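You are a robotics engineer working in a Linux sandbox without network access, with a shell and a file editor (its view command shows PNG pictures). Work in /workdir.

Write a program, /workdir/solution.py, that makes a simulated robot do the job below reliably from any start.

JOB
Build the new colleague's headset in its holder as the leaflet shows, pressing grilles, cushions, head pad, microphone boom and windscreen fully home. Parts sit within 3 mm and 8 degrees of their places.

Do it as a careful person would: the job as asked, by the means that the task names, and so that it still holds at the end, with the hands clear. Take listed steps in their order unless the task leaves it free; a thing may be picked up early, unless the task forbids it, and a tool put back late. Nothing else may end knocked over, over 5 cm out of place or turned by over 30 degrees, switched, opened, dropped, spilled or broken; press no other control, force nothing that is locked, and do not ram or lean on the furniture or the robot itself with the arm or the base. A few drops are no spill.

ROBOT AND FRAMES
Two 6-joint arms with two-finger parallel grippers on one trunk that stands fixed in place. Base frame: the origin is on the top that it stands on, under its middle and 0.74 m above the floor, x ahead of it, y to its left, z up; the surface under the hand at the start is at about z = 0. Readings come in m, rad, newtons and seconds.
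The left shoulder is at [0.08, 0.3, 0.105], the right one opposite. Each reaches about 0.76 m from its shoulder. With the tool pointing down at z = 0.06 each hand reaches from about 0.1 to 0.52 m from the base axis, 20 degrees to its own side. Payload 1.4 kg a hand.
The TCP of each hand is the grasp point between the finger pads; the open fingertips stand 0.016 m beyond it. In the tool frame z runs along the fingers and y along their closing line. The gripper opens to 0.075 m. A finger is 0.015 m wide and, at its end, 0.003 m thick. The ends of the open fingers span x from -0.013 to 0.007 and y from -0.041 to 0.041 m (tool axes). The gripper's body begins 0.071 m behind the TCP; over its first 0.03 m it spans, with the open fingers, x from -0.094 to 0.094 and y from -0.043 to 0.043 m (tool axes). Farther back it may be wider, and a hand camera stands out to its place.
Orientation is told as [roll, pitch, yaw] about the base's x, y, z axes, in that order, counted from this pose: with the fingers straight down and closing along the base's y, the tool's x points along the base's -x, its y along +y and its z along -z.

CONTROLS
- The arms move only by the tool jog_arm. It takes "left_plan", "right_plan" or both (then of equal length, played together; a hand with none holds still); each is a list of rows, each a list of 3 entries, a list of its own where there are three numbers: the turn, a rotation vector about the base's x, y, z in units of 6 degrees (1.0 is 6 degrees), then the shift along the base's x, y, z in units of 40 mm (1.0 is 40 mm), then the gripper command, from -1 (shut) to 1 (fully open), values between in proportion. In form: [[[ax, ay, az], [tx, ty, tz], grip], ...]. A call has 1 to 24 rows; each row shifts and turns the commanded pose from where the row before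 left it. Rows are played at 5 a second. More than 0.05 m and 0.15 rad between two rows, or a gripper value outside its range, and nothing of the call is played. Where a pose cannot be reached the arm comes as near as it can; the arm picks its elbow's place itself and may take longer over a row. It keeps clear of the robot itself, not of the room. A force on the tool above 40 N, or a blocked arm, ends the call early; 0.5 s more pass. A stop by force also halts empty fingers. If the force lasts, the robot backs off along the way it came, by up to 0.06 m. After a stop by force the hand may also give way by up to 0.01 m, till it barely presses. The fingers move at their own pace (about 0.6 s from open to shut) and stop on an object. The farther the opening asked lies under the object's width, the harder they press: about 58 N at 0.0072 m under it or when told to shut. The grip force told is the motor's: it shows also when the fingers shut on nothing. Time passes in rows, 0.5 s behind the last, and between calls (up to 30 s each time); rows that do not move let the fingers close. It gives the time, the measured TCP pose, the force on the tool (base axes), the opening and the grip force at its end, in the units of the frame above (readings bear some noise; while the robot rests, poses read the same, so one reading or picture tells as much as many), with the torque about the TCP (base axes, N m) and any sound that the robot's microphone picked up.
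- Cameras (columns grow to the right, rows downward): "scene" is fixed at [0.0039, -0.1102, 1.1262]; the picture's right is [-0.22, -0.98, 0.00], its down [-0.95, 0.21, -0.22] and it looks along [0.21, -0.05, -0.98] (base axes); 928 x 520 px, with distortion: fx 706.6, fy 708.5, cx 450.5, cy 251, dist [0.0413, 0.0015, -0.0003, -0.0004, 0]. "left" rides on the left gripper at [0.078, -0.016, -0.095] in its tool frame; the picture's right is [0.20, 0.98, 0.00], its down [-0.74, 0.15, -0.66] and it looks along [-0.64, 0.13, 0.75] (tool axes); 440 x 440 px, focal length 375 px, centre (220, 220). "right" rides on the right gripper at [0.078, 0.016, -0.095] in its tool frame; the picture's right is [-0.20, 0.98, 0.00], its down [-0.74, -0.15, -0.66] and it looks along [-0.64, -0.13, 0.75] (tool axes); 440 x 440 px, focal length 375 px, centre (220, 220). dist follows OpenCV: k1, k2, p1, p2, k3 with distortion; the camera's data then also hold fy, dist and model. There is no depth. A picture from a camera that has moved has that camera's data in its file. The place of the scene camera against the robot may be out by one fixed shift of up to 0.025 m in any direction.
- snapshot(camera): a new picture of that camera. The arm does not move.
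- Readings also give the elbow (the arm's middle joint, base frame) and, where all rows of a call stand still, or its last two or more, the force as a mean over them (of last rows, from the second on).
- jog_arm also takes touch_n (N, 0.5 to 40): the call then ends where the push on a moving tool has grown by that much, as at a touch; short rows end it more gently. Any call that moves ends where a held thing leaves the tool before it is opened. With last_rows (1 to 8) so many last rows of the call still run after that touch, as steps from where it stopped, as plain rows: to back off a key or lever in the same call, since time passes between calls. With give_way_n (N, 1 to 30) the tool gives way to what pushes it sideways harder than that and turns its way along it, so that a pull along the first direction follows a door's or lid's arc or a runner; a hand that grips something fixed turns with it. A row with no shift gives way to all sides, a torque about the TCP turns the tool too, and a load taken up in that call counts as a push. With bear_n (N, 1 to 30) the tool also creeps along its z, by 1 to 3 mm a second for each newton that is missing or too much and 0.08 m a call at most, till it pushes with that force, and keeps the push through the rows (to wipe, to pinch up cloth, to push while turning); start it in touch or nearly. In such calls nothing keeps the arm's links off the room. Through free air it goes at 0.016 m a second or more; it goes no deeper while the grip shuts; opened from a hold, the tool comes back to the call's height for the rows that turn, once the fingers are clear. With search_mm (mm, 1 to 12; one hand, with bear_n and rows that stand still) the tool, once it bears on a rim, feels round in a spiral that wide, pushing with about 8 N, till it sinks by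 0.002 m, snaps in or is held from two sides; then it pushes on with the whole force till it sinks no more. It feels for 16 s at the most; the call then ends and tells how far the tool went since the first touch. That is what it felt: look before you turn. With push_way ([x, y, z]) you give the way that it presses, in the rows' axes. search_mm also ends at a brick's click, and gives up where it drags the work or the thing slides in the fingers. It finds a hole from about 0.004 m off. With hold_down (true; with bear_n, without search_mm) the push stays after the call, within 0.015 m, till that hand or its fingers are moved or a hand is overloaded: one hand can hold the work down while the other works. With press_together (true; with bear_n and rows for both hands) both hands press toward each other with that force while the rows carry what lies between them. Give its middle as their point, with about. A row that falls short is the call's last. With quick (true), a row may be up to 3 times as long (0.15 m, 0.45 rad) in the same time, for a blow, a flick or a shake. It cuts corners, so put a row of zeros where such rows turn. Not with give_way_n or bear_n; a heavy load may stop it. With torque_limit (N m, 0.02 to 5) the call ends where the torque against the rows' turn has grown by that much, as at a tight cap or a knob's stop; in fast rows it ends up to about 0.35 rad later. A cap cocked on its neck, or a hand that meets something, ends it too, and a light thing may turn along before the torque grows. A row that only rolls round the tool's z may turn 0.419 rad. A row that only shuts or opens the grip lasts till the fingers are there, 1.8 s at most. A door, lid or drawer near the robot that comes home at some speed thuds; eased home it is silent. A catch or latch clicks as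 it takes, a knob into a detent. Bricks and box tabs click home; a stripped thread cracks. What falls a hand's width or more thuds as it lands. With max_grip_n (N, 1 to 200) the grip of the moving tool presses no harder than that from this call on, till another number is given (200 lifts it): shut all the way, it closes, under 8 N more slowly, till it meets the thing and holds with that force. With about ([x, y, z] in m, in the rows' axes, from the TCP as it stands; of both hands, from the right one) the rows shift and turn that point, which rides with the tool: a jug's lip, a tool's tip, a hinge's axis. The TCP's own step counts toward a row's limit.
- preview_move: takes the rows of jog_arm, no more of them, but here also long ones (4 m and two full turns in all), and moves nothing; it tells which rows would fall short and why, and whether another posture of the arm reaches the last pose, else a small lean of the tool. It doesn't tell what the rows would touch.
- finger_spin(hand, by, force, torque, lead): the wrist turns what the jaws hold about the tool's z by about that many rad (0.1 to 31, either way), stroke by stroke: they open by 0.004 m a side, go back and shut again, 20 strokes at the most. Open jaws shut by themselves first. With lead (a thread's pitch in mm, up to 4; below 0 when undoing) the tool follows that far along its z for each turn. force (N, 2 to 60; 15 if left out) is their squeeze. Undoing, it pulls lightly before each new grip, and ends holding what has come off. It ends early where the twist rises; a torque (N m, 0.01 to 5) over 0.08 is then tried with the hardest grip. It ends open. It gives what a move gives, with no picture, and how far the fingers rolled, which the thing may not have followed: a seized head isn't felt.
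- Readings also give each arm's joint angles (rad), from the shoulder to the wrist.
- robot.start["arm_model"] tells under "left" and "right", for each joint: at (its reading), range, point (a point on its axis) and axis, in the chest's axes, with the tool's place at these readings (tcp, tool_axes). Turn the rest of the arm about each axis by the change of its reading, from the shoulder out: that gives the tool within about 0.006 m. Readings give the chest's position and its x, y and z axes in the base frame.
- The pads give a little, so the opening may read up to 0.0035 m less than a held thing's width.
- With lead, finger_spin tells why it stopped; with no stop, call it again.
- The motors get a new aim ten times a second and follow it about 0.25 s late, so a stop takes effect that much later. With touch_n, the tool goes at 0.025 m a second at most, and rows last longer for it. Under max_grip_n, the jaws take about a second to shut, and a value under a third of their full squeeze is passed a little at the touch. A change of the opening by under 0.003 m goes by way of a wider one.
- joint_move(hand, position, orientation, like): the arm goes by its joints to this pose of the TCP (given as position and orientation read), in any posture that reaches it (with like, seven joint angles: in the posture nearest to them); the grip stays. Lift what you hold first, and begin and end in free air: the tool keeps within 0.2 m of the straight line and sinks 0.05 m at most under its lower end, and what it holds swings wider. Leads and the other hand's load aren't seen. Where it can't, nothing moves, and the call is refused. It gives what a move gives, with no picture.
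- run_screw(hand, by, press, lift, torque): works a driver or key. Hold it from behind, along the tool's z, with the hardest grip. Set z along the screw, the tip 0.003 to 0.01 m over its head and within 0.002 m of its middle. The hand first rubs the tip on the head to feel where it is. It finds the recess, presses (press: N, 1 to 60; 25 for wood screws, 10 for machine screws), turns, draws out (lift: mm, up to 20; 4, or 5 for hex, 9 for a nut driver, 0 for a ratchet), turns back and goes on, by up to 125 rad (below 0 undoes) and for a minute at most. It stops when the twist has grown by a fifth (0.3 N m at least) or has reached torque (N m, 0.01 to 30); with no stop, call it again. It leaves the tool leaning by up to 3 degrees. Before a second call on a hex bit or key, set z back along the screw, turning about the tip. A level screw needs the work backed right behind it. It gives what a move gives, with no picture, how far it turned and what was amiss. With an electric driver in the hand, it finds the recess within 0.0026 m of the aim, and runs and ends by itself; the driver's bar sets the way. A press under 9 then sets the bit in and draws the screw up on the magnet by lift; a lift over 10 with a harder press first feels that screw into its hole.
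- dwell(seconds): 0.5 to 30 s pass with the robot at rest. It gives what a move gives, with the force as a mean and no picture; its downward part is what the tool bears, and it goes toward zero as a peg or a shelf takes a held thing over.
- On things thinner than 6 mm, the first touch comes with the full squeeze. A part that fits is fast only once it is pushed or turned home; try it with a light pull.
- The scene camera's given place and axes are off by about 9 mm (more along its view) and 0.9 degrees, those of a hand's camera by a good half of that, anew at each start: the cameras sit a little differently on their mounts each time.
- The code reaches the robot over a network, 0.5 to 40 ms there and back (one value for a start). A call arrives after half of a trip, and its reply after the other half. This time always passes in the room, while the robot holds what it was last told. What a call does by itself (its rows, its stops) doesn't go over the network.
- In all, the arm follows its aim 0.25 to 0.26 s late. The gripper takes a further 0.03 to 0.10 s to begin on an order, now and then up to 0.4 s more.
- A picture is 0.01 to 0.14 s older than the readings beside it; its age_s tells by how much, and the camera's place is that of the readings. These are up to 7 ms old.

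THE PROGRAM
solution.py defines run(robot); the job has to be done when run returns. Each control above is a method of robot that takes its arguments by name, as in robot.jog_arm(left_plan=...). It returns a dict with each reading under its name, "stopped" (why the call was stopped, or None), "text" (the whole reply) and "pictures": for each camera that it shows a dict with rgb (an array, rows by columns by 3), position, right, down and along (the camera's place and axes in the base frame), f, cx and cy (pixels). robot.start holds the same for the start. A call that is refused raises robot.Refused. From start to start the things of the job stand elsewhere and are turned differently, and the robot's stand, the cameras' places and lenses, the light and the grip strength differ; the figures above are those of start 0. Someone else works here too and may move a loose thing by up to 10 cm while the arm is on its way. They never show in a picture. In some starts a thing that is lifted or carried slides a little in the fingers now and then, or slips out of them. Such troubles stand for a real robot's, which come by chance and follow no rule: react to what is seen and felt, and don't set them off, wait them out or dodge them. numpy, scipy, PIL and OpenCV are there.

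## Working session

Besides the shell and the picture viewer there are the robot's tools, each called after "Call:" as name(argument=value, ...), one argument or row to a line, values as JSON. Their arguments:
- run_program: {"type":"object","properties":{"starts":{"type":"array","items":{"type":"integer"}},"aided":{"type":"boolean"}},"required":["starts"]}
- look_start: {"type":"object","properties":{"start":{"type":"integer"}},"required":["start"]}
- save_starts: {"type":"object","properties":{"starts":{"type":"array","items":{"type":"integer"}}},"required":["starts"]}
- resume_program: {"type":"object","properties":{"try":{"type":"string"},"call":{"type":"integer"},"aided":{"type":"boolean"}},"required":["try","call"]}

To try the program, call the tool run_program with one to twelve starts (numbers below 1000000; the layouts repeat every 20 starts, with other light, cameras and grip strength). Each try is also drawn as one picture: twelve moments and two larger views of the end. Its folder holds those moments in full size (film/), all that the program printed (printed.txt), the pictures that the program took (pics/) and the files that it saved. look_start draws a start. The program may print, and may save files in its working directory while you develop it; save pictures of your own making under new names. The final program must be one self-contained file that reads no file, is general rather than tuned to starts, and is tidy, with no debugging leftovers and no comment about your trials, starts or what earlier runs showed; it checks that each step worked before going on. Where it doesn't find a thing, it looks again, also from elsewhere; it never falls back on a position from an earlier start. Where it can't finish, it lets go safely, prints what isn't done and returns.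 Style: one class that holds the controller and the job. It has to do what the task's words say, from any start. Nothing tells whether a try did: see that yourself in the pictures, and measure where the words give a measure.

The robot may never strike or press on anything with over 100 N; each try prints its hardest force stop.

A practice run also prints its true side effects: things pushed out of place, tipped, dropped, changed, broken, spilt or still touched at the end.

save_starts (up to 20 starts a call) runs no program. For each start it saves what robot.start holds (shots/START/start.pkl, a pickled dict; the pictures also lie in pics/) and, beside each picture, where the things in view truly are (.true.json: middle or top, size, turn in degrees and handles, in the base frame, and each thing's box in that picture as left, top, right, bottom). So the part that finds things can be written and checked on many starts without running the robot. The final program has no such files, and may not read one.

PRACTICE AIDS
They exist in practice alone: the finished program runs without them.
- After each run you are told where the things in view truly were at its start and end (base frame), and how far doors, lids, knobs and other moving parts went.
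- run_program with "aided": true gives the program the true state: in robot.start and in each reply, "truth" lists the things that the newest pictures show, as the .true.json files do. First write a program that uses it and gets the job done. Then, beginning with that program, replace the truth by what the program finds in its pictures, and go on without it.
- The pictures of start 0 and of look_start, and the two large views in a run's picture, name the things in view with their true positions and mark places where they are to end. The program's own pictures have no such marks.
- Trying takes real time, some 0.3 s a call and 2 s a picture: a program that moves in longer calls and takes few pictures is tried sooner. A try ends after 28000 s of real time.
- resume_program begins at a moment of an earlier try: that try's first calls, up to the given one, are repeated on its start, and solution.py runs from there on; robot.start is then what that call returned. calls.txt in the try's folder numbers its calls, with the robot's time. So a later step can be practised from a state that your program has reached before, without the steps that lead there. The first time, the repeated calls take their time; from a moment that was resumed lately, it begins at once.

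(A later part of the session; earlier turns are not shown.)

```bash
cd /workdir && cat src/3_pictures.py src/4_control.py
```

```text
# ---------------------------------------------------------------- pictures

def view_of(picture):
    axes = Rotation.from_matrix(np.c_[picture["right"], picture["down"], picture["along"]]).as_matrix()
    rgb = picture["rgb"].astype(np.float32)
    return Record(rgb=rgb, f=np.array([picture["f"], picture.get("fy", picture["f"])]),
                  centre=np.array([picture["cx"], picture["cy"]]) - 0.5, k=picture.get("dist", [0])[0],
                  camera=pose(picture["position"], axes), hidden=np.zeros(rgb.shape[:2], bool), colours=None)


def pixels(view, points):
    """Pixels of points given in the camera's frame."""
    u = points[..., :2] / np.maximum(points[..., 2:], 0.01)
    return u * (1 + view.k * np.minimum((u * u).sum(-1, keepdims=True), 1)) * view.f + view.centre


def grown(mask, by):
    return cv2.dilate(mask.astype(np.uint8), np.ones((2 * by + 1,) * 2, np.uint8)) > 0


def paint(view, shape, T):
    """Per pixel the highest layer of a shape that stands at T in the camera's frame."""
    image = np.zeros(view.hidden.shape, np.uint8)
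    for p in sorted(shape, key=lambda p: p.layer):
        seen = carry(T, p.points)
        if seen[:, 2].max() > 0.01:
            uv = np.clip(pixels(view, seen), -3000, 3000)
            cv2.fillConvexPoly(image, cv2.convexHull(np.int32(np.round(uv * 16))), int(p.layer), shift=4)
    return image


def colours(view):
    """Masks of the colours in a picture, judged against the bluish table around each pixel."""
    if view.colours is None:
        r, g, b = np.log(cv2.GaussianBlur(view.rgb, (0, 0), 0.7) + 6).transpose(2, 0, 1)
        mix = np.dstack([r - b, g - (r + b) / 2, (r + g + b) / 3])
        some = mix[::4, ::4][mix[::4, ::4, 2] >= min(3.9, mix[::4, ::4, 2].max())]
        table = np.median(some[some[:, 0] <= np.percentile(some[:, 0], 15)], 0)
        small = cv2.resize(mix - table, None, fx=0.25, fy=0.25, interpolation=cv2.INTER_AREA).astype(np.float32)
        around = np.zeros_like(small)
        for tolerance in (0.12, 0.07, 0.07, 0.07):
            weight = (abs(small - around) < (tolerance, 0.07, 0.7)).all(2).astype(np.float32)
            near, far = ([cv2.GaussianBlur(v, (0, 0), blur) for v in (small * weight[..., None], weight)] for blur in (4, 15))
            around = (near[0] + 0.05 * far[0]) / (near[1] + 0.05 * far[1] + 1e-5)[..., None]
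        warm, green, light = (mix - table - cv2.resize(around, mix.shape[1::-1])).transpose(2, 0, 1)
        masks = {"table": (abs(warm) < 0.11) & (abs(green) < 0.08) & (light > -0.7),
                 "green": green > 0.15, "blue": warm < -0.2, "dark": light < -0.4,
                 "orange": (warm > 0.65) & (green > -0.12 - 0.1 * warm), "red": (warm > 0.5) & (green < -0.12 - 0.1 * warm),
                 "grey": (warm > 0.11) & (warm < 0.55) & (abs(green) < 0.12) & (abs(light + 0.1) < 0.5),
                 "pale": (warm > 0.15) & (warm < 0.75) & (abs(green) < 0.12) & (light > -0.55)}
        masks["thing"] = ~masks["table"]
        view.colours = {**masks, **{"not " + k: ~v for k, v in masks.items()},
                        **{"near " + k: grown(masks[k], 1) for k in ("dark", "thing")}}
    return view.colours


def shows(view, colour, points):
    """For points in the base frame: 1 where the picture has this colour, 0 where not, NaN where it can't tell."""
    seen = (points - view.camera[:3, 3]) @ view.camera[:3, :3]
    uv = np.round(pixels(view, seen)).astype(int)
    u, v = np.moveaxis(np.clip(uv, 0, np.array(view.hidden.shape[::-1]) - 1), -1, 0)
    blind = (u != uv[..., 0]) | (v != uv[..., 1]) | (seen[..., 2] < 0.03) | view.hidden[v, u]
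    return np.where(blind, np.nan, colours(view)[colour][v, u])


def match(view, marks, places, least, unseen=0.5):
    """How well a picture shows marks at places (rows of x, y, z, yaw); what falls under least gets 0."""
    score, live = np.ones(len(places)), np.arange(len(places))
    for colour, points in marks:
        x, y, z, yaw = places[live].T[..., None]
        c, s, (px, py, pz) = np.cos(yaw), np.sin(yaw), points.T * MM
        seen = shows(view, colour, np.stack([x + c * px - s * py, y + s * px + c * py, z + pz], -1))
        share = np.nan_to_num(seen, nan=unseen).mean(1)
        score[live] *= np.nan_to_num(seen, nan=0.85).mean(1) ** 2 if colour == "table" else share
        live = live[score[live] >= least]
    return score * (score >= least)


def peaks(places, score, radius):
    """The separate best places, each as the mean of the nearly as good ones around it, with its score."""
    places, score, found = places[score > 0], score[score > 0], []
    while len(score):
        best = score.argmax()
        off = places - places[best]
        off[:, 3] = (off[:, 3] + np.pi) % (2 * np.pi) - np.pi
        near = np.hypot(*off[:, :2].T) < radius
        x, y, z, yaw = places[best] + off[near & (score > 0.9 * score[best]) & (abs(off[:, 3]) < 0.4)].mean(0)
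        found.append((flat(x, y, yaw, z), score[best]))
        places, score = places[~near], score[~near]
    return found


def spot(view, marks, cells, yaws, least, z=0.0):
    """The poses where a picture shows these marks. The first mark is looked for over the given cells."""
    colour, points = marks[0]
    key = points.mean(0) * MM
    cells = cells[shows(view, "thing" if len(yaws) == 1 else colour, cells + (z + key[2]) * UP + (
        points[0] * MM - key) * (len(yaws) == 1)) == 1]
    places = (cells[:, None] - carry(spun(2, yaws), [key * (1, 1, 0)])[:, 0] + z * UP).reshape(-1, 3)
    places = np.c_[places, np.tile(yaws, len(cells))]
    return peaks(places, match(view, marks, places, least), 0.035)


def spot_parts(view, kind, cells, least):
    long = kind.size[0] > 2 * kind.size[1]
    if long:
        cells = cells[np.nansum(shows(view, "table", cells[:, None] + ring(32, count=4) * MM), 1) >= 2]
    return spot(view, kind.marks, cells, kind.yaws if long else np.zeros(1), least, kind.rest)


# ---------------------------------------------------------------- fitting outlines

def outline(view, shape, T):
    """Visible points on the outlines of a shape at T in the camera's frame, with their outward normals."""
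    eye = inverse(T)[:3, 3]
    shape = [p for p in shape if p.facing is None or
             np.dot(p.facing[0], eye - p.points[0]) > p.facing[1] * np.linalg.norm(eye - p.points[0])]
    found = [np.zeros((0, 9))]
    for p in shape:
        seen = carry(T, p.points)
        if p.tone is None or seen[:, 2].min() < 0.015:
            continue
        uv = pixels(view, seen)
        a = cv2.convexHull(uv.astype(np.float32), returnPoints=False).ravel()
        b = np.roll(a, -1)
        run = uv[b] - uv[a]
        length = np.hypot(*run.T) + 1e-9
        ends = np.cumsum(length)
        s = np.arange(1.5, min(ends[-1], 4000), 3)
        k = np.searchsorted(ends, s)
        t = 1 - (ends[k] - s) / length[k]
        t = (t * seen[a[k], 2] / (t * seen[a[k], 2] + (1 - t) * seen[b[k], 2]))[:, None]
        found.append(np.c_[p.points[a[k]] * (1 - t) + p.points[b[k]] * t, run[k, ::-1] * (1, -1) / length[k, None],
                           np.tile((*TONES[p.tone], p.layer), (len(k), 1))])
    found = np.vstack(found)
    uv = pixels(view, carry(T, found[:, :3]))
    inside = ((uv > 4) & (uv < np.array(view.hidden.shape[::-1]) - 5)).all(1)
    found, uv, layers = found[inside], uv[inside], paint(view, shape, T)
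    inner, outer = (tuple(np.int32(np.round(uv + side * found[:, 3:5])).T[::-1]) for side in (-1, 2))
    found = found[(layers[inner] <= found[:, 8]) & (layers[outer] < found[:, 8]) & ~view.hidden[inner]]
    return Record(points=found[:, :3], normal=found[:, 3:5], tone=found[:, 5:8])


def nearest_edges(view, uv, edge, width):
    """For each outline point the offset along its normal to the likeliest edge in the picture, and its worth."""
    reach = int(np.clip(2.5 * width, 3, 30))
    s = np.arange(-2 * reach - 5, 2 * reach + 6) / 2
    across = (uv[:, None] + s[None, :, None] * edge.normal[:, None]).astype(np.float32)
    along = (edge.normal[:, None, ::-1] * (1, -1)).astype(np.float32)
    colour = sum(cv2.remap(view.rgb, across + k * along, None, cv2.INTER_LINEAR, borderMode=cv2.BORDER_REPLICATE)
                 for k in (-1, 0, 1)) / 3
    tone = np.einsum("nsc,nc->ns", np.log(colour + 10), edge.tone)
    gate = np.where(edge.tone.any(1)[:, None], np.clip((tone[:, :-10] - tone[:, 10:]) / 0.2, 0, 1), 0.7)
    level = (colour[:, :-10] + colour[:, 10:]).mean(2) / 2 + 25
    slope, s = np.linalg.norm(colour[:, 6:-4] - colour[:, 4:-6], axis=2) / level, s[6:-6]
    left, mid, right = slope[:, :-2], slope[:, 1:-1], slope[:, 2:]
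    worth = (mid >= left) * (mid > right) * gate[:, 1:-1] * mid ** 2 / (mid ** 2 + 0.12 ** 2)
    best = (worth * np.sqrt(mid) * np.exp(-0.5 * (s / width) ** 2)).argmax(1)
    left, mid, right, worth = (v[np.arange(len(best)), best] for v in (left, mid, right, worth))
    return s[best] + np.clip(0.25 * (right - left) / np.maximum(2 * mid - left - right, 1e-6), -.5, .5), worth


def fit(view, shape, guess, prior, start, widths):
    """Fits a shape's outline to a picture, in the camera's frame. prior is the covariance of a nudge of guess,
    widths are the rounds' search widths in pixels. Gives the pose, what the picture tells of it and the
    share of the outline that lies on edges."""
    T, stiffness = start, np.linalg.inv(prior)
    for width in widths:
        edge = outline(view, shape, T)
        if len(edge.points) < 12:
            return Record(pose=T, information=np.zeros((6, 6)), support=0.0, count=0, surprise=0.0)
        lever = edge.points @ T[:3, :3].T
        seen = lever + T[:3, 3]
        across = edge.normal * view.f / seen[:, 2:]
        pull = np.c_[across, -(across * seen[:, :2]).sum(1) / seen[:, 2]]
        J = np.c_[pull, np.cross(lever, pull)]
        offset, worth = nearest_edges(view, pixels(view, seen), edge, width)
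        away, step = step_between(guess, T), np.zeros(6)
        for scale in (width, 0.7 * width, 0.5 * width):
            weight = worth / (1 + ((offset - J @ step) / scale) ** 2) ** 2 / (2 + width ** 2)
            information = J.T @ (J * weight[:, None])
            step = np.linalg.solve(information + stiffness, J.T @ (weight * offset) - stiffness @ away)
        T = nudge(T, step)
    hit = worth * np.exp(-0.5 * ((offset - J @ step) / 0.8) ** 2)
    return Record(pose=T, information=information, support=hit.sum() / (len(hit) + 8), count=len(hit),
                  surprise=(away + step) @ stiffness @ (away + step))


def edge_doubt(view, shape, T):
    """The covariance that edges lying a little off give to the fitted pose of a shape near T."""
    points = carry(T, np.vstack([p.points for p in shape]))
    ray, radius = points.mean(0), np.linalg.norm(np.ptp(points, axis=0)) / 3
    share = 0.3 * np.linalg.norm(ray) / view.f[0] / radius
    return spread(0.00015, share) + np.outer(*[np.r_[ray * share, 0, 0, 0]] * 2)


def best_fit(view, shape, guess, prior, starts, first_width):
    """The best fit from several starting poses."""
    widths = np.geomspace(max(first_width, 2), 1.3, 3 + int(first_width / 3))
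    found = max((fit(view, shape, guess, prior, start, widths) for start in starts), key=lambda f: f.support)
    return fit(view, shape, guess, prior, found.pose, (1.2, 1.2))


def free_fit(view, shape, T, doubt, first_width):
    """Fits a shape near T in the base frame, where the covariance doubt is given too."""
    back = inverse(view.camera)
    axes = np.kron(np.eye(2), back[:3, :3])
    return best_fit(view, shape, back @ T, axes @ doubt @ axes.T, [back @ T], first_width)


def laid_flat(view, T, height):
    """A pose in the camera's frame as the level pose at this height that looks the same."""
    T, eye = view.camera @ T, view.camera[:3, 3]
    return flat(*(eye + (T[:3, 3] - eye) * (height - eye[2]) / (T[2, 3] - eye[2]))[:2], heading(T), height)


def fit_part(view, kind, T):
    """Fits a part that was spotted at T, whichever way it is turned. Its score also asks for table around it."""
    width = 0.004 * view.f[0] / distance(view.camera, T)
    turns = [0] if kind.size[0] > 2 * kind.size[1] else kind.yaws
    found = max((free_fit(view, kind.shape, T @ spun(2, yaw), spread((0.006, 0.006, 0.004), (0.03, 0.03, 0.3)), width)
                 for yaw in turns), key=lambda f: f.support)
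    body = paint(view, kind.shape, found.pose) > 0
    around = grown(body, 4) & ~grown(body, 2) & ~view.hidden
    found.score = found.support * colours(view)["table"][around].sum() / (around.sum() + 1) * (found.count + 8) / (found.count + 20)
    found.shown = np.isfinite(shows(view, "table", carry(view.camera @ found.pose, part_balls(kind)[:, :3]))).mean()
    found.shown *= (body & ~view.hidden).sum() / (body.sum() + 1)
    return found


# ---------------------------------------------------------------- the controller and the job

OPEN = 0.075
FRICTION = np.array([5, 10, 9, 6, 6, 7]) * 1e-3  # rad by which each joint trails its aim
STIFFNESS = np.array([80, 80, 80, 10, 10, 10])  # N m per rad
JOINT_SETS = np.arange(1, 64)[:, None] >> np.arange(6) & 1
PARKED = np.array([-1.0, -0.45, 1.9, 1.25, np.pi / 2, 0])

# The estimate holds for each arm its joints' offsets, their sag per metre of lever, their wander from posture to
# posture, their backlash since the last move and a nudge of its camera; then nudges of the holder and the part at hand.
OFFSET, SAG, WANDER, BACKLASH, MOUNT = np.arange(30).reshape(5, 6)
HOLDER, PART = 60 + np.arange(12).reshape(2, 6)
ARM_DOUBT = np.r_[[25] * 6, [0, 20, 20, 50, 50, 50], [2.5] * 6, [2.5, 1, 1, 1.3, 1.5, 1.5], [5] * 3, [10] * 3] * 1e-3

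AROUND = np.r_[[(0, 0, 0)], ring(3.5, count=6)] * MM

CELL = 0.004
TABLE_GRID = (260, 420)
TABLE = box(*[(np.arange(count) - first) * CELL for count, first in zip(TABLE_GRID, (40, 210))], (0,))


class HeadsetBuilder:
    """Finds the holder and the parts, calibrates the arms by what their cameras see, and builds the headset."""

    def __init__(self, robot):
        self.robot, self.reading = robot, robot.start
        self.arms = [self.new_arm("left", -1, 0), self.new_arm("right", 1, 30)]
        self.x = np.zeros(72)
        self.P = np.diag(np.r_[ARM_DOUBT, ARM_DOUBT, np.zeros(12)] ** 2)
        self.holder_anchor = self.part_anchor = self.leaflet = self.scene_eye = None
        self.loose, self.mounted = [], []
        self.snaps = self.pops = 0
        self.bare, self.searched = np.zeros(len(TABLE), bool), np.zeros(len(TABLE), bool)
        self.random = np.random.default_rng(0)

    def new_arm(self, name, side, first):
        eye = Rotation.from_matrix([[-0.2018 * side, -0.7395, -0.6422], [0.9794, -0.1524 * side, -0.1323 * side],
                                    [0, -0.6557, 0.755]]).as_matrix()
        arm = Record(name=name, side=side, first=first, eye=pose((0.078, 0.016 * side, -0.095), eye), grip=OPEN,
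                     model=arm_model(self.reading["arm_model"][name], self.reading["chest position"]),
                     held=None, calibrated=False, lag=0.7 * FRICTION, barred=[])
< truncated lines 274-305 >
...       return nudge(arm.eye, x[..., arm.first + MOUNT])

    def camera(self, arm, x):
        return self.tool(arm, x) @ self.eye(arm, x)

    def holder(self, x=None):
        return nudge(self.holder_anchor, (self.x if x is None else x)[..., HOLDER])

    def part(self, x=None):
        """The pose of the part at hand: in the tool's frame while it is held, else in the base frame."""
        return nudge(self.part_anchor, (self.x if x is None else x)[..., PART])

    def solve(self, arm, T):
        """The joint readings that truly put the tool at T, and their room to the limits."""
        q, room = backward(arm.model, T, self.x[arm.first + OFFSET])
        return q + self.x[arm.first + OFFSET] - self.bend(arm, q, self.x), room

    def forget(self, states, doubt):
        self.x[states], self.P[states], self.P[:, states] = 0, 0, 0
        self.P[np.ix_(states, states)] = doubt

    def loosen(self, states, doubt):
        self.P[np.ix_(states, states)] += doubt

    def expect(self, pose_of, blur):
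        """A pose that follows from the estimate, how it changes with it, and its covariance with blur added."""
        poses = pose_of(self.x + 1e-5 * np.eye(len(self.x) + 1, len(self.x), -1))
        slope = step_between(poses[0], poses[1:]).T / 1e-5
        return Record(pose=poses[0], slope=slope, doubt=slope @ self.P @ slope.T + blur)

    def learn(self, view, shape, seen_as, states, slack, least=0.25, starts=None):
        """Fits a shape that should stand at seen_as(x) in the camera's frame, and corrects the estimate by it.
        Where it fits poorly, it is sought farther around, as if these states had changed (by the covariance slack)."""
        blur = edge_doubt(view, shape, seen_as(self.x))
        expected, tight = self.expect(seen_as, blur), self.P.copy()
        found = best_fit(view, shape, expected.pose, expected.doubt, [expected.pose], 4)
        if found.support < 0.52 or starts is not None:
            self.loosen(states, slack)
            wide = self.expect(seen_as, blur)
            other = best_fit(view, shape, wide.pose, wide.doubt, shifted(wide.pose, AROUND) if starts is None else starts, 7)
            if other.support > max(found.support, least) + 0.05 and other.count > 0.6 * found.count:
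                expected, found = wide, other
            else:
                self.P = tight
        if found.support < least:
            return False
        before = self.x.copy()
        for _ in range(2):
            gain = self.P @ expected.slope.T @ np.linalg.inv(expected.doubt)
            self.x = before + gain @ (step_between(expected.pose, found.pose) + expected.slope @ (self.x - before))
            doubt, expected = expected.doubt, self.expect(seen_as, blur)
        self.P -= gain @ (doubt - np.linalg.inv(np.linalg.inv(doubt) + found.information)) @ gain.T
        return True

    # ------------------------------------------------------------ keeping clear

    def solids(self, without=None, frame=True):
        """What the arms must not meet. Without frame, the headset's frame is left out."""
        found = TRUNK + [solid(pose((*arm.model.point[0, :2], 0)), (0.08, 0.205, 0.006)) for arm in self.arms]
        found += [part_solid(p.kind, p.pose) for p in self.loose if p is not without and p.sure]
        if self.holder_anchor is not None:
            H = self.holder()
            found.append(solid(H @ pose((0.0668, 0, 0)), (0.205, 0.2, 0.06)))
            found += [solid(H @ pose((0.066, y, 0)), (0.03, 0.05, 0.016)) for y in (-0.1, 0.1)]
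            found += [part_solid(s.kind, H @ s.seat) for s in self.mounted]
            if frame:
                found += [solid(H @ pose((0.063, 0, 0.041)), (0.185, 0.166, 0.022), 0.03),
                          solid(H @ pose((-0.036, CUP * MM, 0.037)), (0.022, 0.015, 0.014))]
            if self.leaflet is not None:
                found.append(solid(H @ self.leaflet @ LEAFLET_FACE @ pose((0.08, 0, 0.14)), (0.17, 0.44, 0.34)))
        return found

    def clearance(self, arm, q, opening, solids, floor, load=None):
        """For rows of joint readings, with the other arm parked: the least room (m) around the arm, its fingers
        and their load, and the height of the fingers and the load over the floor."""
        state = forward(arm.model, q + self.bend(arm, q, self.x))
        fingers, body = hand_balls(arm.side, opening)
        fingers = fingers if load is None else np.r_[fingers, load]
        hand = np.r_[fingers, body]
        centres, (links, link_radii) = carry(state.tool, hand[:, :3]), link_balls(state.points)
        own = np.linalg.norm(centres[:, :, None] - links[:, None, :6], axis=-1) - hand[:, 3:] - link_radii[:6]
        centres, radii = np.concatenate([centres, links[:, 5:]], 1), np.r_[hand[:, 3], link_radii[5:]]
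        heights = centres[..., 2] - radii
        radii[len(fingers):] += 0.008
        others, other_radii = self.other(arm).parked
        apart = np.linalg.norm(centres[:, len(fingers):, None] - others, axis=-1) - radii[len(fingers):, None] - other_radii
        room = np.min([(gaps(solids, centres) - radii).min(1), own.min((1, 2)) - 0.008, apart.min((1, 2)) - 0.02,
                       gaps(TRUNK, links[:, 7:9]).min(1) - 0.08, heights[:, len(fingers):].min(1) - 0.015], 0)
        return room, heights[:, :len(fingers)].min(1) - floor

    def load(self, arm):
        if arm.held is not None:
            balls = part_balls(arm.held)
            return np.c_[carry(self.part(), balls[:, :3]), balls[:, 3]]

    def rate(self, arm, T, opening, solids, floor=0.001, load=None):
        """The cost of tool poses: low where joints and hand have room, infinite where they can't be taken."""
        q, play = self.solve(arm, T.reshape(-1, 4, 4))
        cost, ok = np.full(len(q), np.inf), play > 0.04
        if ok.any():
            room, height = self.clearance(arm, q[ok], opening, solids, floor, load)
            crowded = np.clip(1 - room / 0.012, 0, 1) ** 2 + 0.5 * np.clip(1 - play[ok] / 0.2, 0, 1) ** 2
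            cost[ok] = np.where((room > 0) & (height > 0), crowded, np.inf)
        for posture in arm.barred:
            cost += np.exp(-np.square((q - posture) / 0.15).sum(1))
        return cost.reshape(T.shape[:-2])

    def effort(self, arm, T):
        return np.linalg.norm((self.solve(arm, T)[0] - self.joints(arm)) * (1, 1, 1, 0.6, 0.6, 0.4), axis=-1)

    def route(self, arm, goal):
        """Joint postures that lead to a goal with room all the way, or None."""
        ends = np.array([self.joints(arm), goal])
        tools = forward(arm.model, ends).tool
        lifted, play = backward(arm.model, np.vstack([shifted(tools, z * UP) for z in (0.02, 0.045, 0.08, 0.13)]))
        share = self.random.uniform(-0.1, 1.1, (30, 1))
        vias = np.tile(PARKED, (30, 1)) + self.random.normal(0, 0.25, (30, 6))
        vias[:, [0, 5]] = (ends[0] * (1 - share) + ends[1] * share)[:, [0, 5]]
        nodes = np.vstack([ends, lifted[play > 0.02], np.clip(vias, *(arm.model.limits + (0.05, -0.05)).T)])
        lengths = np.linalg.norm((nodes[:, None] - nodes) * (1, 1, 1, 0.6, 0.6, 0.4), axis=-1) + 0.02
        solids, load, opening = self.solids(), self.load(arm), max(self.width(arm), arm.grip)

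        def margin(q):
            return np.minimum(*self.clearance(arm, q, opening, solids, 0.02, load))

        def blocked(a, b):
            q = np.linspace(nodes[a], nodes[b], 2 + int(lengths[a, b] / 0.03))
            allowed = at_ends - 0.002 + 0.2 * distance(forward(arm.model, q).tool[:, None], tools)
            return (margin(q) < np.minimum(allowed.min(1), 0.012)).any()

        at_ends = margin(ends)
        while True:
            total, toward = dijkstra(lengths, indices=1, return_predecessors=True)
            if not np.isfinite(total[0]):
                return None
            path = [0]
            while path[-1] != 1:
                path.append(toward[path[-1]])
            cut = [(a, b) for a, b in zip(path, path[1:]) if blocked(a, b)]
            if not cut:
                return nodes[path]
            for a, b in cut:
                lengths[a, b] = lengths[b, a] = np.inf

    # ------------------------------------------------------------ moving

    def listen(self, reply):
        """Counts the catches that snap in and those that pop out again."""
        self.snaps += reply.get("heard", "").count("snap")
        self.pops += reply.get("heard", "").count("pop")

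    def play(self, arm, aims, touching=False, **options):
        """Leads the aims of an arm's joints through these values, a row each. False if it was stopped.
        Raises InterruptedError if the held part leaves the fingers."""
        path = forward(arm.model, np.vstack([arm.aim, aims])).tool
        rows, before, whole = [], self.joints(arm), True
        for s in step_between(path[:-1], path[1:]):
            count = 1 + int(max(np.linalg.norm(s[:3]) / 0.045, np.linalg.norm(s[3:]) / 0.14))
            rows += [[list(s[3:] / count / (6 * DEG)), list(s[:3] / count / 0.04), 2 * arm.grip / OPEN - 1]] * count
        while rows and whole:
            self.reading = self.robot.jog_arm(**{arm.name + "_plan": rows[:24]}, **options)
            whole = not self.reading["stopped"] and not any("out of reach" in key for key in self.reading)
            self.listen(self.reading)
            rows = rows[24:]
        q = self.joints(arm)
        if not whole and not self.reading["stopped"]:
            arm.barred.append(aims[-1])
        arm.aim = np.array(aims[-1]) if whole else q
        if not touching and (abs(arm.aim - q) < 4 * FRICTION).all():
            arm.aim = q + np.clip(arm.aim - q, -1.5 * FRICTION, 1.5 * FRICTION)
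        kept, wander = np.exp(-np.linalg.norm(q - before) / 1.5), arm.first + WANDER
        self.x[wander] *= kept
        self.P[wander] *= kept
        self.P[:, wander] *= kept
        self.P[wander, wander] += (1 - kept ** 2) * ARM_DOUBT[WANDER] ** 2
        self.forget(arm.first + BACKLASH, np.diag(ARM_DOUBT[BACKLASH] ** 2))
        if arm.held is not None and (not self.holds(arm, arm.held) or "left the tool" in str(self.reading["stopped"])):
            raise InterruptedError(arm)
        return whole

    def follow(self, arm, postures, speed=1.0):
        """Moves smoothly through joint postures."""
        q = np.vstack([np.linspace(a, b, 30) for a, b in zip(postures, postures[1:])])
        tools = forward(arm.model, q).tool
        steps = step_between(tools[:-1], tools[1:])
        rows = np.r_[0, np.cumsum(np.max([np.linalg.norm(steps[:, :3], axis=1) / 0.028, np.linalg.norm(steps[:, 3:], axis=1) / 0.09,
                                          abs(np.diff(q, axis=0)).max(1) / 0.1], 0))] / speed
        t = np.linspace(0, 1, 3 + int(rows[-1]))[1:]
        aims = np.stack([np.interp(rows[-1] * t * t * (3 - 2 * t), rows, angles) for angles in q.T], -1)
        aims += FRICTION * np.clip((postures[-1] - postures[-2]) / 0.01, -1, 1)
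        return self.play(arm, np.r_[aims, aims[-1:]])

    def move(self, arm, goal):
        """Takes an arm to a posture by a clear way. False if there is none."""
        postures = self.route(arm, goal)
        if postures is None and self.tool(arm)[2, 3] < 0.1 and self.lift(arm):
            postures = self.route(arm, goal)
        return postures is not None and self.follow(arm, postures, 1.0 if arm.held is None else 0.7)

    def travel(self, arm, T):
        """Takes the tool to T, with the other arm out of the way. False if it doesn't get there."""
        self.park(self.other(arm))
        goal, play = self.solve(arm, T)
        return play > 0 and self.move(arm, goal)

    def park(self, arm):
        if not any(abs(self.joints(arm) - PARKED).max() < 0.1 or self.move(arm, PARKED) for _ in range(4)):
            raise RuntimeError(f"the {arm.name} arm finds no clear way back")

    def lift(self, arm):
        return self.steer(arm, shifted(self.tool(arm), 0.04 * UP))

    def missing(self, arm, T):
        """The joint steps that bring the tool from where it is to T."""
        return self.solve(arm, T)[0] - self.solve(arm, self.tool(arm))[0]

    def steer(self, arm, T, pace=0.012):
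        """A short, straight move to T, pace metres a row, that makes up for the joints' friction."""
        q, need = self.joints(arm), self.missing(arm, T)
        way = np.sign(need) * (abs(need) > 0.002)
        end = np.where(way == 0, arm.aim, way * np.maximum(way * (q + need) + FRICTION, way * (arm.aim + 0.7 * need)))
        count = 1 + int(max(distance(self.tool(arm), T) / pace, abs(need).max() / 0.07))
        return self.play(arm, end - np.r_[np.linspace(1, 0, count + 1)[1:], 0][:, None] * need * abs(way))

    def trim(self, arm, T, point, way, across, along):
        """Moves those joints that best bring a point of the tool to where it is at T. A joint that sticks can't
        make small steps, so it backs away and comes anew. True if the point lies within the tolerances already."""
        q, now = self.joints(arm), self.tool(arm)
        J = forward(arm.model, q).jacobian
        J[:3] += np.cross(J[3:], now[:3, :3] @ point, axis=0)
        scale = np.diag([1 / across] * 3 + [1 / 0.025] * 3)
        scale[:3, :3] += np.outer(way, way) * (1 / along - 1 / across)
        error = scale @ step_between(now @ pose(point), T @ pose(point))
        if np.linalg.norm(error) < 1:
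            return True
        A = scale @ J * JOINT_SETS[:, None]
        steps = np.linalg.solve(A.mT @ A + 400 * np.eye(6), A.mT @ error[:, None])
        best = (((error[:, None] - A @ steps) ** 2).sum((1, 2)) + ((0.002 * A) ** 2).sum((1, 2))).argmin()
        moved, side = JOINT_SETS[best], np.where(way @ J[:3] < -0.03, -1, 1)
        end = np.where(moved, q + steps[best, :, 0] + side * arm.lag, arm.aim)
        back = end - moved * side * (2 * FRICTION + 0.008)
        if self.play(arm, [back, back, back, end, end], touching=True):
            arm.lag += 0.4 * moved * np.clip(side * (end - self.joints(arm)) - arm.lag, -0.008, 0.008)
        return False

    def set_grip(self, arm, opening, **options):
        arm.grip = float(np.clip(opening, 0, OPEN))
        self.play(arm, [arm.aim] * 3, touching=True, **options)

    def press(self, arm, T, point, force):
        """Moves toward T and lets a point of the tool push with this force against what holds it back."""
        q, need, lever = self.joints(arm), self.missing(arm, T), self.tool(arm)[:3, :3] @ point
        need = need + forward(arm.model, q).jacobian.T @ np.r_[force, np.cross(lever, force)] / STIFFNESS
        end = np.where(abs(need) > 0.003, q + need + np.sign(need) * FRICTION, arm.aim)
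        rows = 3 + int(abs(end - arm.aim).max() / 0.02)
        return self.play(arm, np.r_[np.linspace(arm.aim, end, rows)[1:], [end]], touching=True)

    def relax(self, arm):
        """Takes the push off the tool."""
        self.play(arm, np.linspace(arm.aim, self.joints(arm), 4)[1:], touching=True)
```

```bash
cd /workdir && sed -n 24,80p src/4_control.py; cat src/5_seeing.py
```

```text
class HeadsetBuilder:
    """Finds the holder and the parts, calibrates the arms by what their cameras see, and builds the headset."""

    def __init__(self, robot):
        self.robot, self.reading = robot, robot.start
        self.arms = [self.new_arm("left", -1, 0), self.new_arm("right", 1, 30)]
        self.x = np.zeros(72)
        self.P = np.diag(np.r_[ARM_DOUBT, ARM_DOUBT, np.zeros(12)] ** 2)
        self.holder_anchor = self.part_anchor = self.leaflet = self.scene_eye = None
        self.loose, self.mounted = [], []
        self.snaps = self.pops = 0
        self.bare, self.searched = np.zeros(len(TABLE), bool), np.zeros(len(TABLE), bool)
        self.random = np.random.default_rng(0)

    def new_arm(self, name, side, first):
        eye = Rotation.from_matrix([[-0.2018 * side, -0.7395, -0.6422], [0.9794, -0.1524 * side, -0.1323 * side],
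                                    [0, -0.6557, 0.755]]).as_matrix()
        arm = Record(name=name, side=side, first=first, eye=pose((0.078, 0.016 * side, -0.095), eye), grip=OPEN,
                     model=arm_model(self.reading["arm_model"][name], self.reading["chest position"]),
                     held=None, calibrated=False, lag=0.7 * FRICTION, barred=[])
        arm.aim, arm.parked = self.joints(arm), arm_balls(arm.model, side, PARKED)
        return arm

    # ------------------------------------------------------------ where things are

    def joints(self, arm):
        return np.array(self.reading[arm.name + "_joint angles"])[JOINTS]

    def width(self, arm):
        return self.reading[arm.name + "_gripper_width"]

    def holds(self, arm, kind):
        return -0.005 < self.width(arm) - kind.width < 0.0015

    def other(self, arm):
        return self.arms[arm is self.arms[0]]

    def bend(self, arm, q, x):
        """By how much the joints truly stand beyond their readings."""
        own = x[..., arm.first:]
        lever = forward(arm.model, q).jacobian[..., 2, :]
        return own[..., OFFSET] + own[..., WANDER] + own[..., BACKLASH] + own[..., SAG] * lever

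    def tool(self, arm, x=None):
        q = self.joints(arm)
        read = pose(self.reading[arm.name + "_position"],
                    Rotation.from_euler("xyz", self.reading[arm.name + "_orientation"]).as_matrix()) @ DOWN
        bent = q + self.bend(arm, q, self.x if x is None else x)
        return nudge(read, step_between(forward(arm.model, q).tool, forward(arm.model, bent).tool))

    def eye(self, arm, x):
        return nudge(arm.eye, x[..., arm.first + MOUNT])

    def camera(self, arm, x):
        return self.tool(arm, x) @ self.eye(arm, x)

    def holder(self, x=None):

    # ------------------------------------------------------------ seeing

    def picture(self, camera):
        reply = self.robot.snapshot(camera=camera)
        self.listen(reply)
        return view_of(reply["pictures"][camera])

    def look(self, arm):
        """A picture from a hand, with its own fingers blanked out."""
        view = self.picture(arm.name)
        self.blank_fingers(arm, view)
        return view

    def blank_fingers(self, arm, view):
        view.camera = self.camera(arm, self.x)
        view.hidden = grown(paint(view, finger_shape(self.width(arm)), inverse(self.eye(arm, self.x))), 3)

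    def look_at(self, arm, point, span, yaws=None):
        """Points a hand's camera at a point from about this far, as steeply as it can. None if it can't."""
        yaws = np.radians(ANY_TURN[::2]) if yaws is None else yaws
        R = (spun(2, yaws)[:, None] @ spun(1, np.radians([20, 0, -20, -40, -60])) @ DOWN).reshape(-1, 1, 4, 4)
        spans, ray = span * np.array([0.8, 1, 1.3, 1.7, 2.2]), np.array([0, -0.17, 0.985])
        T = pose(point) @ R @ pose(-carry(arm.eye, np.outer(spans, ray)))
        slant = 1 + (T @ arm.eye)[..., 2, :3] @ ray
        cost = (self.rate(arm, T, OPEN, self.solids(), 0.04, self.load(arm)) + 3 * slant + 2 * abs(np.log(spans / span))
                + 0.1 * self.effort(arm, T))
        for best in np.argsort(cost, None)[:4]:
            if np.isfinite(cost.flat[best]) and self.travel(arm, T.reshape(-1, 4, 4)[best]):
                return self.look(arm)

    def blank_known(self, view, arm=None):
        """The view with the robot, the holder and the leaflet blanked out too."""
        back, H = inverse(view.camera), self.holder()
        shape = PLATE_SHAPE + self.assembly() + ([] if self.leaflet is None else placed(LEAFLET_SHAPE, self.leaflet))
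        known = paint(view, shape + [piece(lathe([(50, 0), (50, 60)]) + carry(inverse(H), [(0, 0, 0)]) / MM, None, 1)], back @ H)
        for other in self.arms:
            q = self.joints(other)
            centres, radii = arm_balls(other.model, other.side, q + self.bend(other, q, self.x))
            for centre, radius in list(zip(carry(back, centres), radii))[:7 if other is arm else None]:
                if centre[2] > 0.06:
                    u, v = np.clip(pixels(view, centre), -3000, 3000)
                    cv2.circle(known, (int(u), int(v)), int(0.8 * radius * view.f[0] / centre[2]), 1, -1)
        return Record(**{**vars(view), "hidden": view.hidden | (known > 0)})

    def blank_before(self, view, kind, T):
        """The view with those pieces of the headset blanked out that may hide a part at T."""
        H = self.holder()
        T, eye = inverse(H) @ T, (inverse(H) @ view.camera)[:3, 3]
        toward = (eye - T[:3, 3]) * (1, 1, 0)
        foot, nose = carry(T, np.vstack([p.points for p in kind.shape]))[:, 2].min(), carry(T, [kind.nose])[0]
        front = [p for p in self.assembly() + CUP_WALLS if p.points[:, 2].max() > foot
                 and (p.points.mean(0) - nose) @ toward > 0.006 * np.linalg.norm(toward)]
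        return Record(**{**vars(view), "hidden": view.hidden | grown(paint(view, front, inverse(view.camera) @ H), 4)})

    def assembly(self):
        """The shape of the headset as far as it is built."""
        shape = frame_shape()
        for side in (-1, 1):
            inside = [s for s in self.mounted if np.allclose(s.seat[:2, 3], (0, side * CUP * MM))]
            shape += cup_shape(side, len(inside) + bool(inside))
            shape += placed(inside[-1].kind.shape, inside[-1].seat, 8) if inside else []
        for s in self.mounted:
            shape += placed(s.kind.shape, s.seat, 8) if s.seat[0, 3] else []
        return shape

    def spot_holder(self, view, cells, yaws):
        """The holder's pose in the camera's frame if a picture shows it, else None."""
        for T, _ in spot(view, HOLDER_MARKS, cells, yaws, 0.05)[:5]:
            width = 0.012 * view.f[0] / distance(view.camera, T)
            found = free_fit(view, PLATE_SHAPE + self.assembly(), T, spread((0.02, 0.02, 0.015), (0.04, 0.04, 0.1)), width)
            if found.support > 0.4 and found.count > 100:
                return found.pose

    def see_holder(self, arm, view):
        """Corrects the estimate by the headset in a hand's picture, looking farther around where it doesn't fit."""
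        def seen_as(x):
            return inverse(self.camera(arm, x)) @ self.holder(x)

        shape, slack = self.assembly(), spread((0.0012, 0.0012, 0), (0, 0, 0.01))
        seen = self.learn(view, shape, seen_as, HOLDER, slack, 0.38 if arm.held is None else 0.25)
        if not seen and arm.held is None:
            around = carry(self.holder(), box(np.arange(0.01, 0.17, 0.005), np.arange(-0.08, 0.08, 0.005), (0,)))
            start = self.spot_holder(view, around, heading(self.holder()) + np.radians(np.arange(-16, 17, 4)))
            seen = start is not None and self.learn(view, shape, seen_as, HOLDER, slack, 0.3, [start])
        view.camera = self.camera(arm, self.x)
        return seen

    def see_fingers(self, arm, view):
        """Finds where the camera sits on the hand by the fingers' outlines, and blanks them out anew."""
        ends = Record(**{**vars(view), "hidden": np.indices(view.hidden.shape)[0] >= 340})
        tips = inverse(self.eye(arm, self.x)) @ pose(box(*[(-0.006, 0, 0.006)] * 3))
        seen = self.learn(ends, finger_shape(self.width(arm)), lambda x: inverse(self.eye(arm, x)), arm.first + MOUNT, 0, 0.35, tips)
        self.blank_fingers(arm, view)
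        return seen

    def calibrate(self, arm):
        """Learns an arm's errors from its fingers and from the holder, seen from several sides."""
        arm.calibrated = True
        radial = np.arctan2(*(self.holder()[:2, 3] - arm.model.point[0, :2])[::-1])
        seen = np.zeros(2, int)
        for x, span, roll, arm.grip in ((0.05, 0.27, 0, OPEN), (0.03, 0.2, -70, 0.02), (0.03, 0.2, 70, 0.045), (0.01, 0.15, 0, OPEN)):
            view = self.look_at(arm, carry(self.holder(), [(x, 0, 0.04)])[0], span, radial + np.radians([-20, 0, 20]) + roll * DEG)
            if view is not None:
                seen += self.see_fingers(arm, view), (found := self.see_holder(arm, view))
                if found:
                    self.survey(view, arm)
        return (seen >= (1, 2)).all()

    def see_leaflet(self, view):
        """Finds the leaflet behind the holder, in the holder's frame."""
        H = self.holder()
        yaws = heading(H) + np.radians(np.arange(-15, 16, 3))
        cells = carry(H, box(np.arange(0.17, 0.33, 0.008), np.arange(-0.3, 0.3, 0.01), (0,)))
        places = np.c_[np.repeat(cells, len(yaws), 0), np.tile(yaws, len(cells))]
        fits = [free_fit(view, LEAFLET_SHAPE, T, spread((0.03, 0.03, 0.002), (0.01, 0.02, 0.1)), 10)
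                for T, _ in peaks(places, match(view, LEAFLET_MARKS, places, 0.02, 0.85), 0.035)[:8]]
        best = max(fits, key=lambda f: f.support, default=None)
        if best is not None and best.support > 0.3:
            self.leaflet = inverse(H) @ laid_flat(view, best.pose, 0)

    def survey(self, view, arm=None):
        """Notes the loose parts and the bare table that a picture shows. What a hand's camera shows is
        checked by its outline; what the scene camera shows stays a hint."""
        colours(view)
        view = self.blank_known(view, arm)
        table = shows(view, "table", TABLE)
        seen = ~np.isnan(table) & (np.linalg.norm(TABLE - view.camera[:3, 3], axis=1) < (0.55 if arm else 1.8))
        self.bare |= seen & (table == 1)
        self.searched |= seen & bool(arm)
        found = []
        for kind in self.wanted():
            for T, score in spot_parts(view, kind, TABLE[seen], 0.15 if arm else 0.4)[:4]:
                if arm is None:
                    found.append(Record(kind=kind, pose=T, score=score, sure=False))
                elif (fitted := fit_part(view, kind, T)).score * fitted.shown > 0.2:
                    found.append(Record(kind=kind, pose=laid_flat(view, fitted.pose, kind.rest), score=fitted.score,
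                                        sure=fitted.score > 0.35 and fitted.shown > 0.6))
        self.loose = [p for p in self.loose if not (shows(view, "table", carry(p.pose, ring(8, 2) * MM)) == 1).all()]
        kept = []
        for p in sorted(sorted(found, key=lambda p: -p.score) + self.loose, key=lambda p: not p.sure):
            if not any(distance(p.pose, o.pose) < 0.022 and (o.sure or o.kind is p.kind) for o in kept):
                kept.append(p)
        self.loose = kept

    def wanted(self):
        return [kind for kind in KINDS if any(s.kind is kind for s in STEPS[len(self.mounted):])]

    def get_bearings(self):
        """Draws the arms back, finds the holder and the leaflet, and calibrates the arm that is to build."""
        for arm in self.arms:
            q = self.joints(arm)
            self.follow(arm, [q, q + 0.4 * np.eye(6)[0] * PARKED, PARKED])
        scene = self.picture("scene")
        seen = self.spot_holder(scene, box(np.arange(0.1, 0.65, 0.006), np.arange(-0.5, 0.5, 0.006), (0,)),
                                np.radians(np.arange(-90, 91, 5)))
        if seen is None:
            raise RuntimeError("the holder wasn't found")
        self.holder_anchor = laid_flat(scene, seen, 0)
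        self.forget(HOLDER, spread((0.025, 0.025, 0.0002), (0.0005, 0.0005, 0.04)))
        self.see_leaflet(scene)
        self.prepare(self.arms[self.radii(self.holder()[:3, 3]).argmin()])
        self.scene_eye = inverse(seen)
        scene.camera = self.holder() @ self.scene_eye
        self.survey(scene)
```

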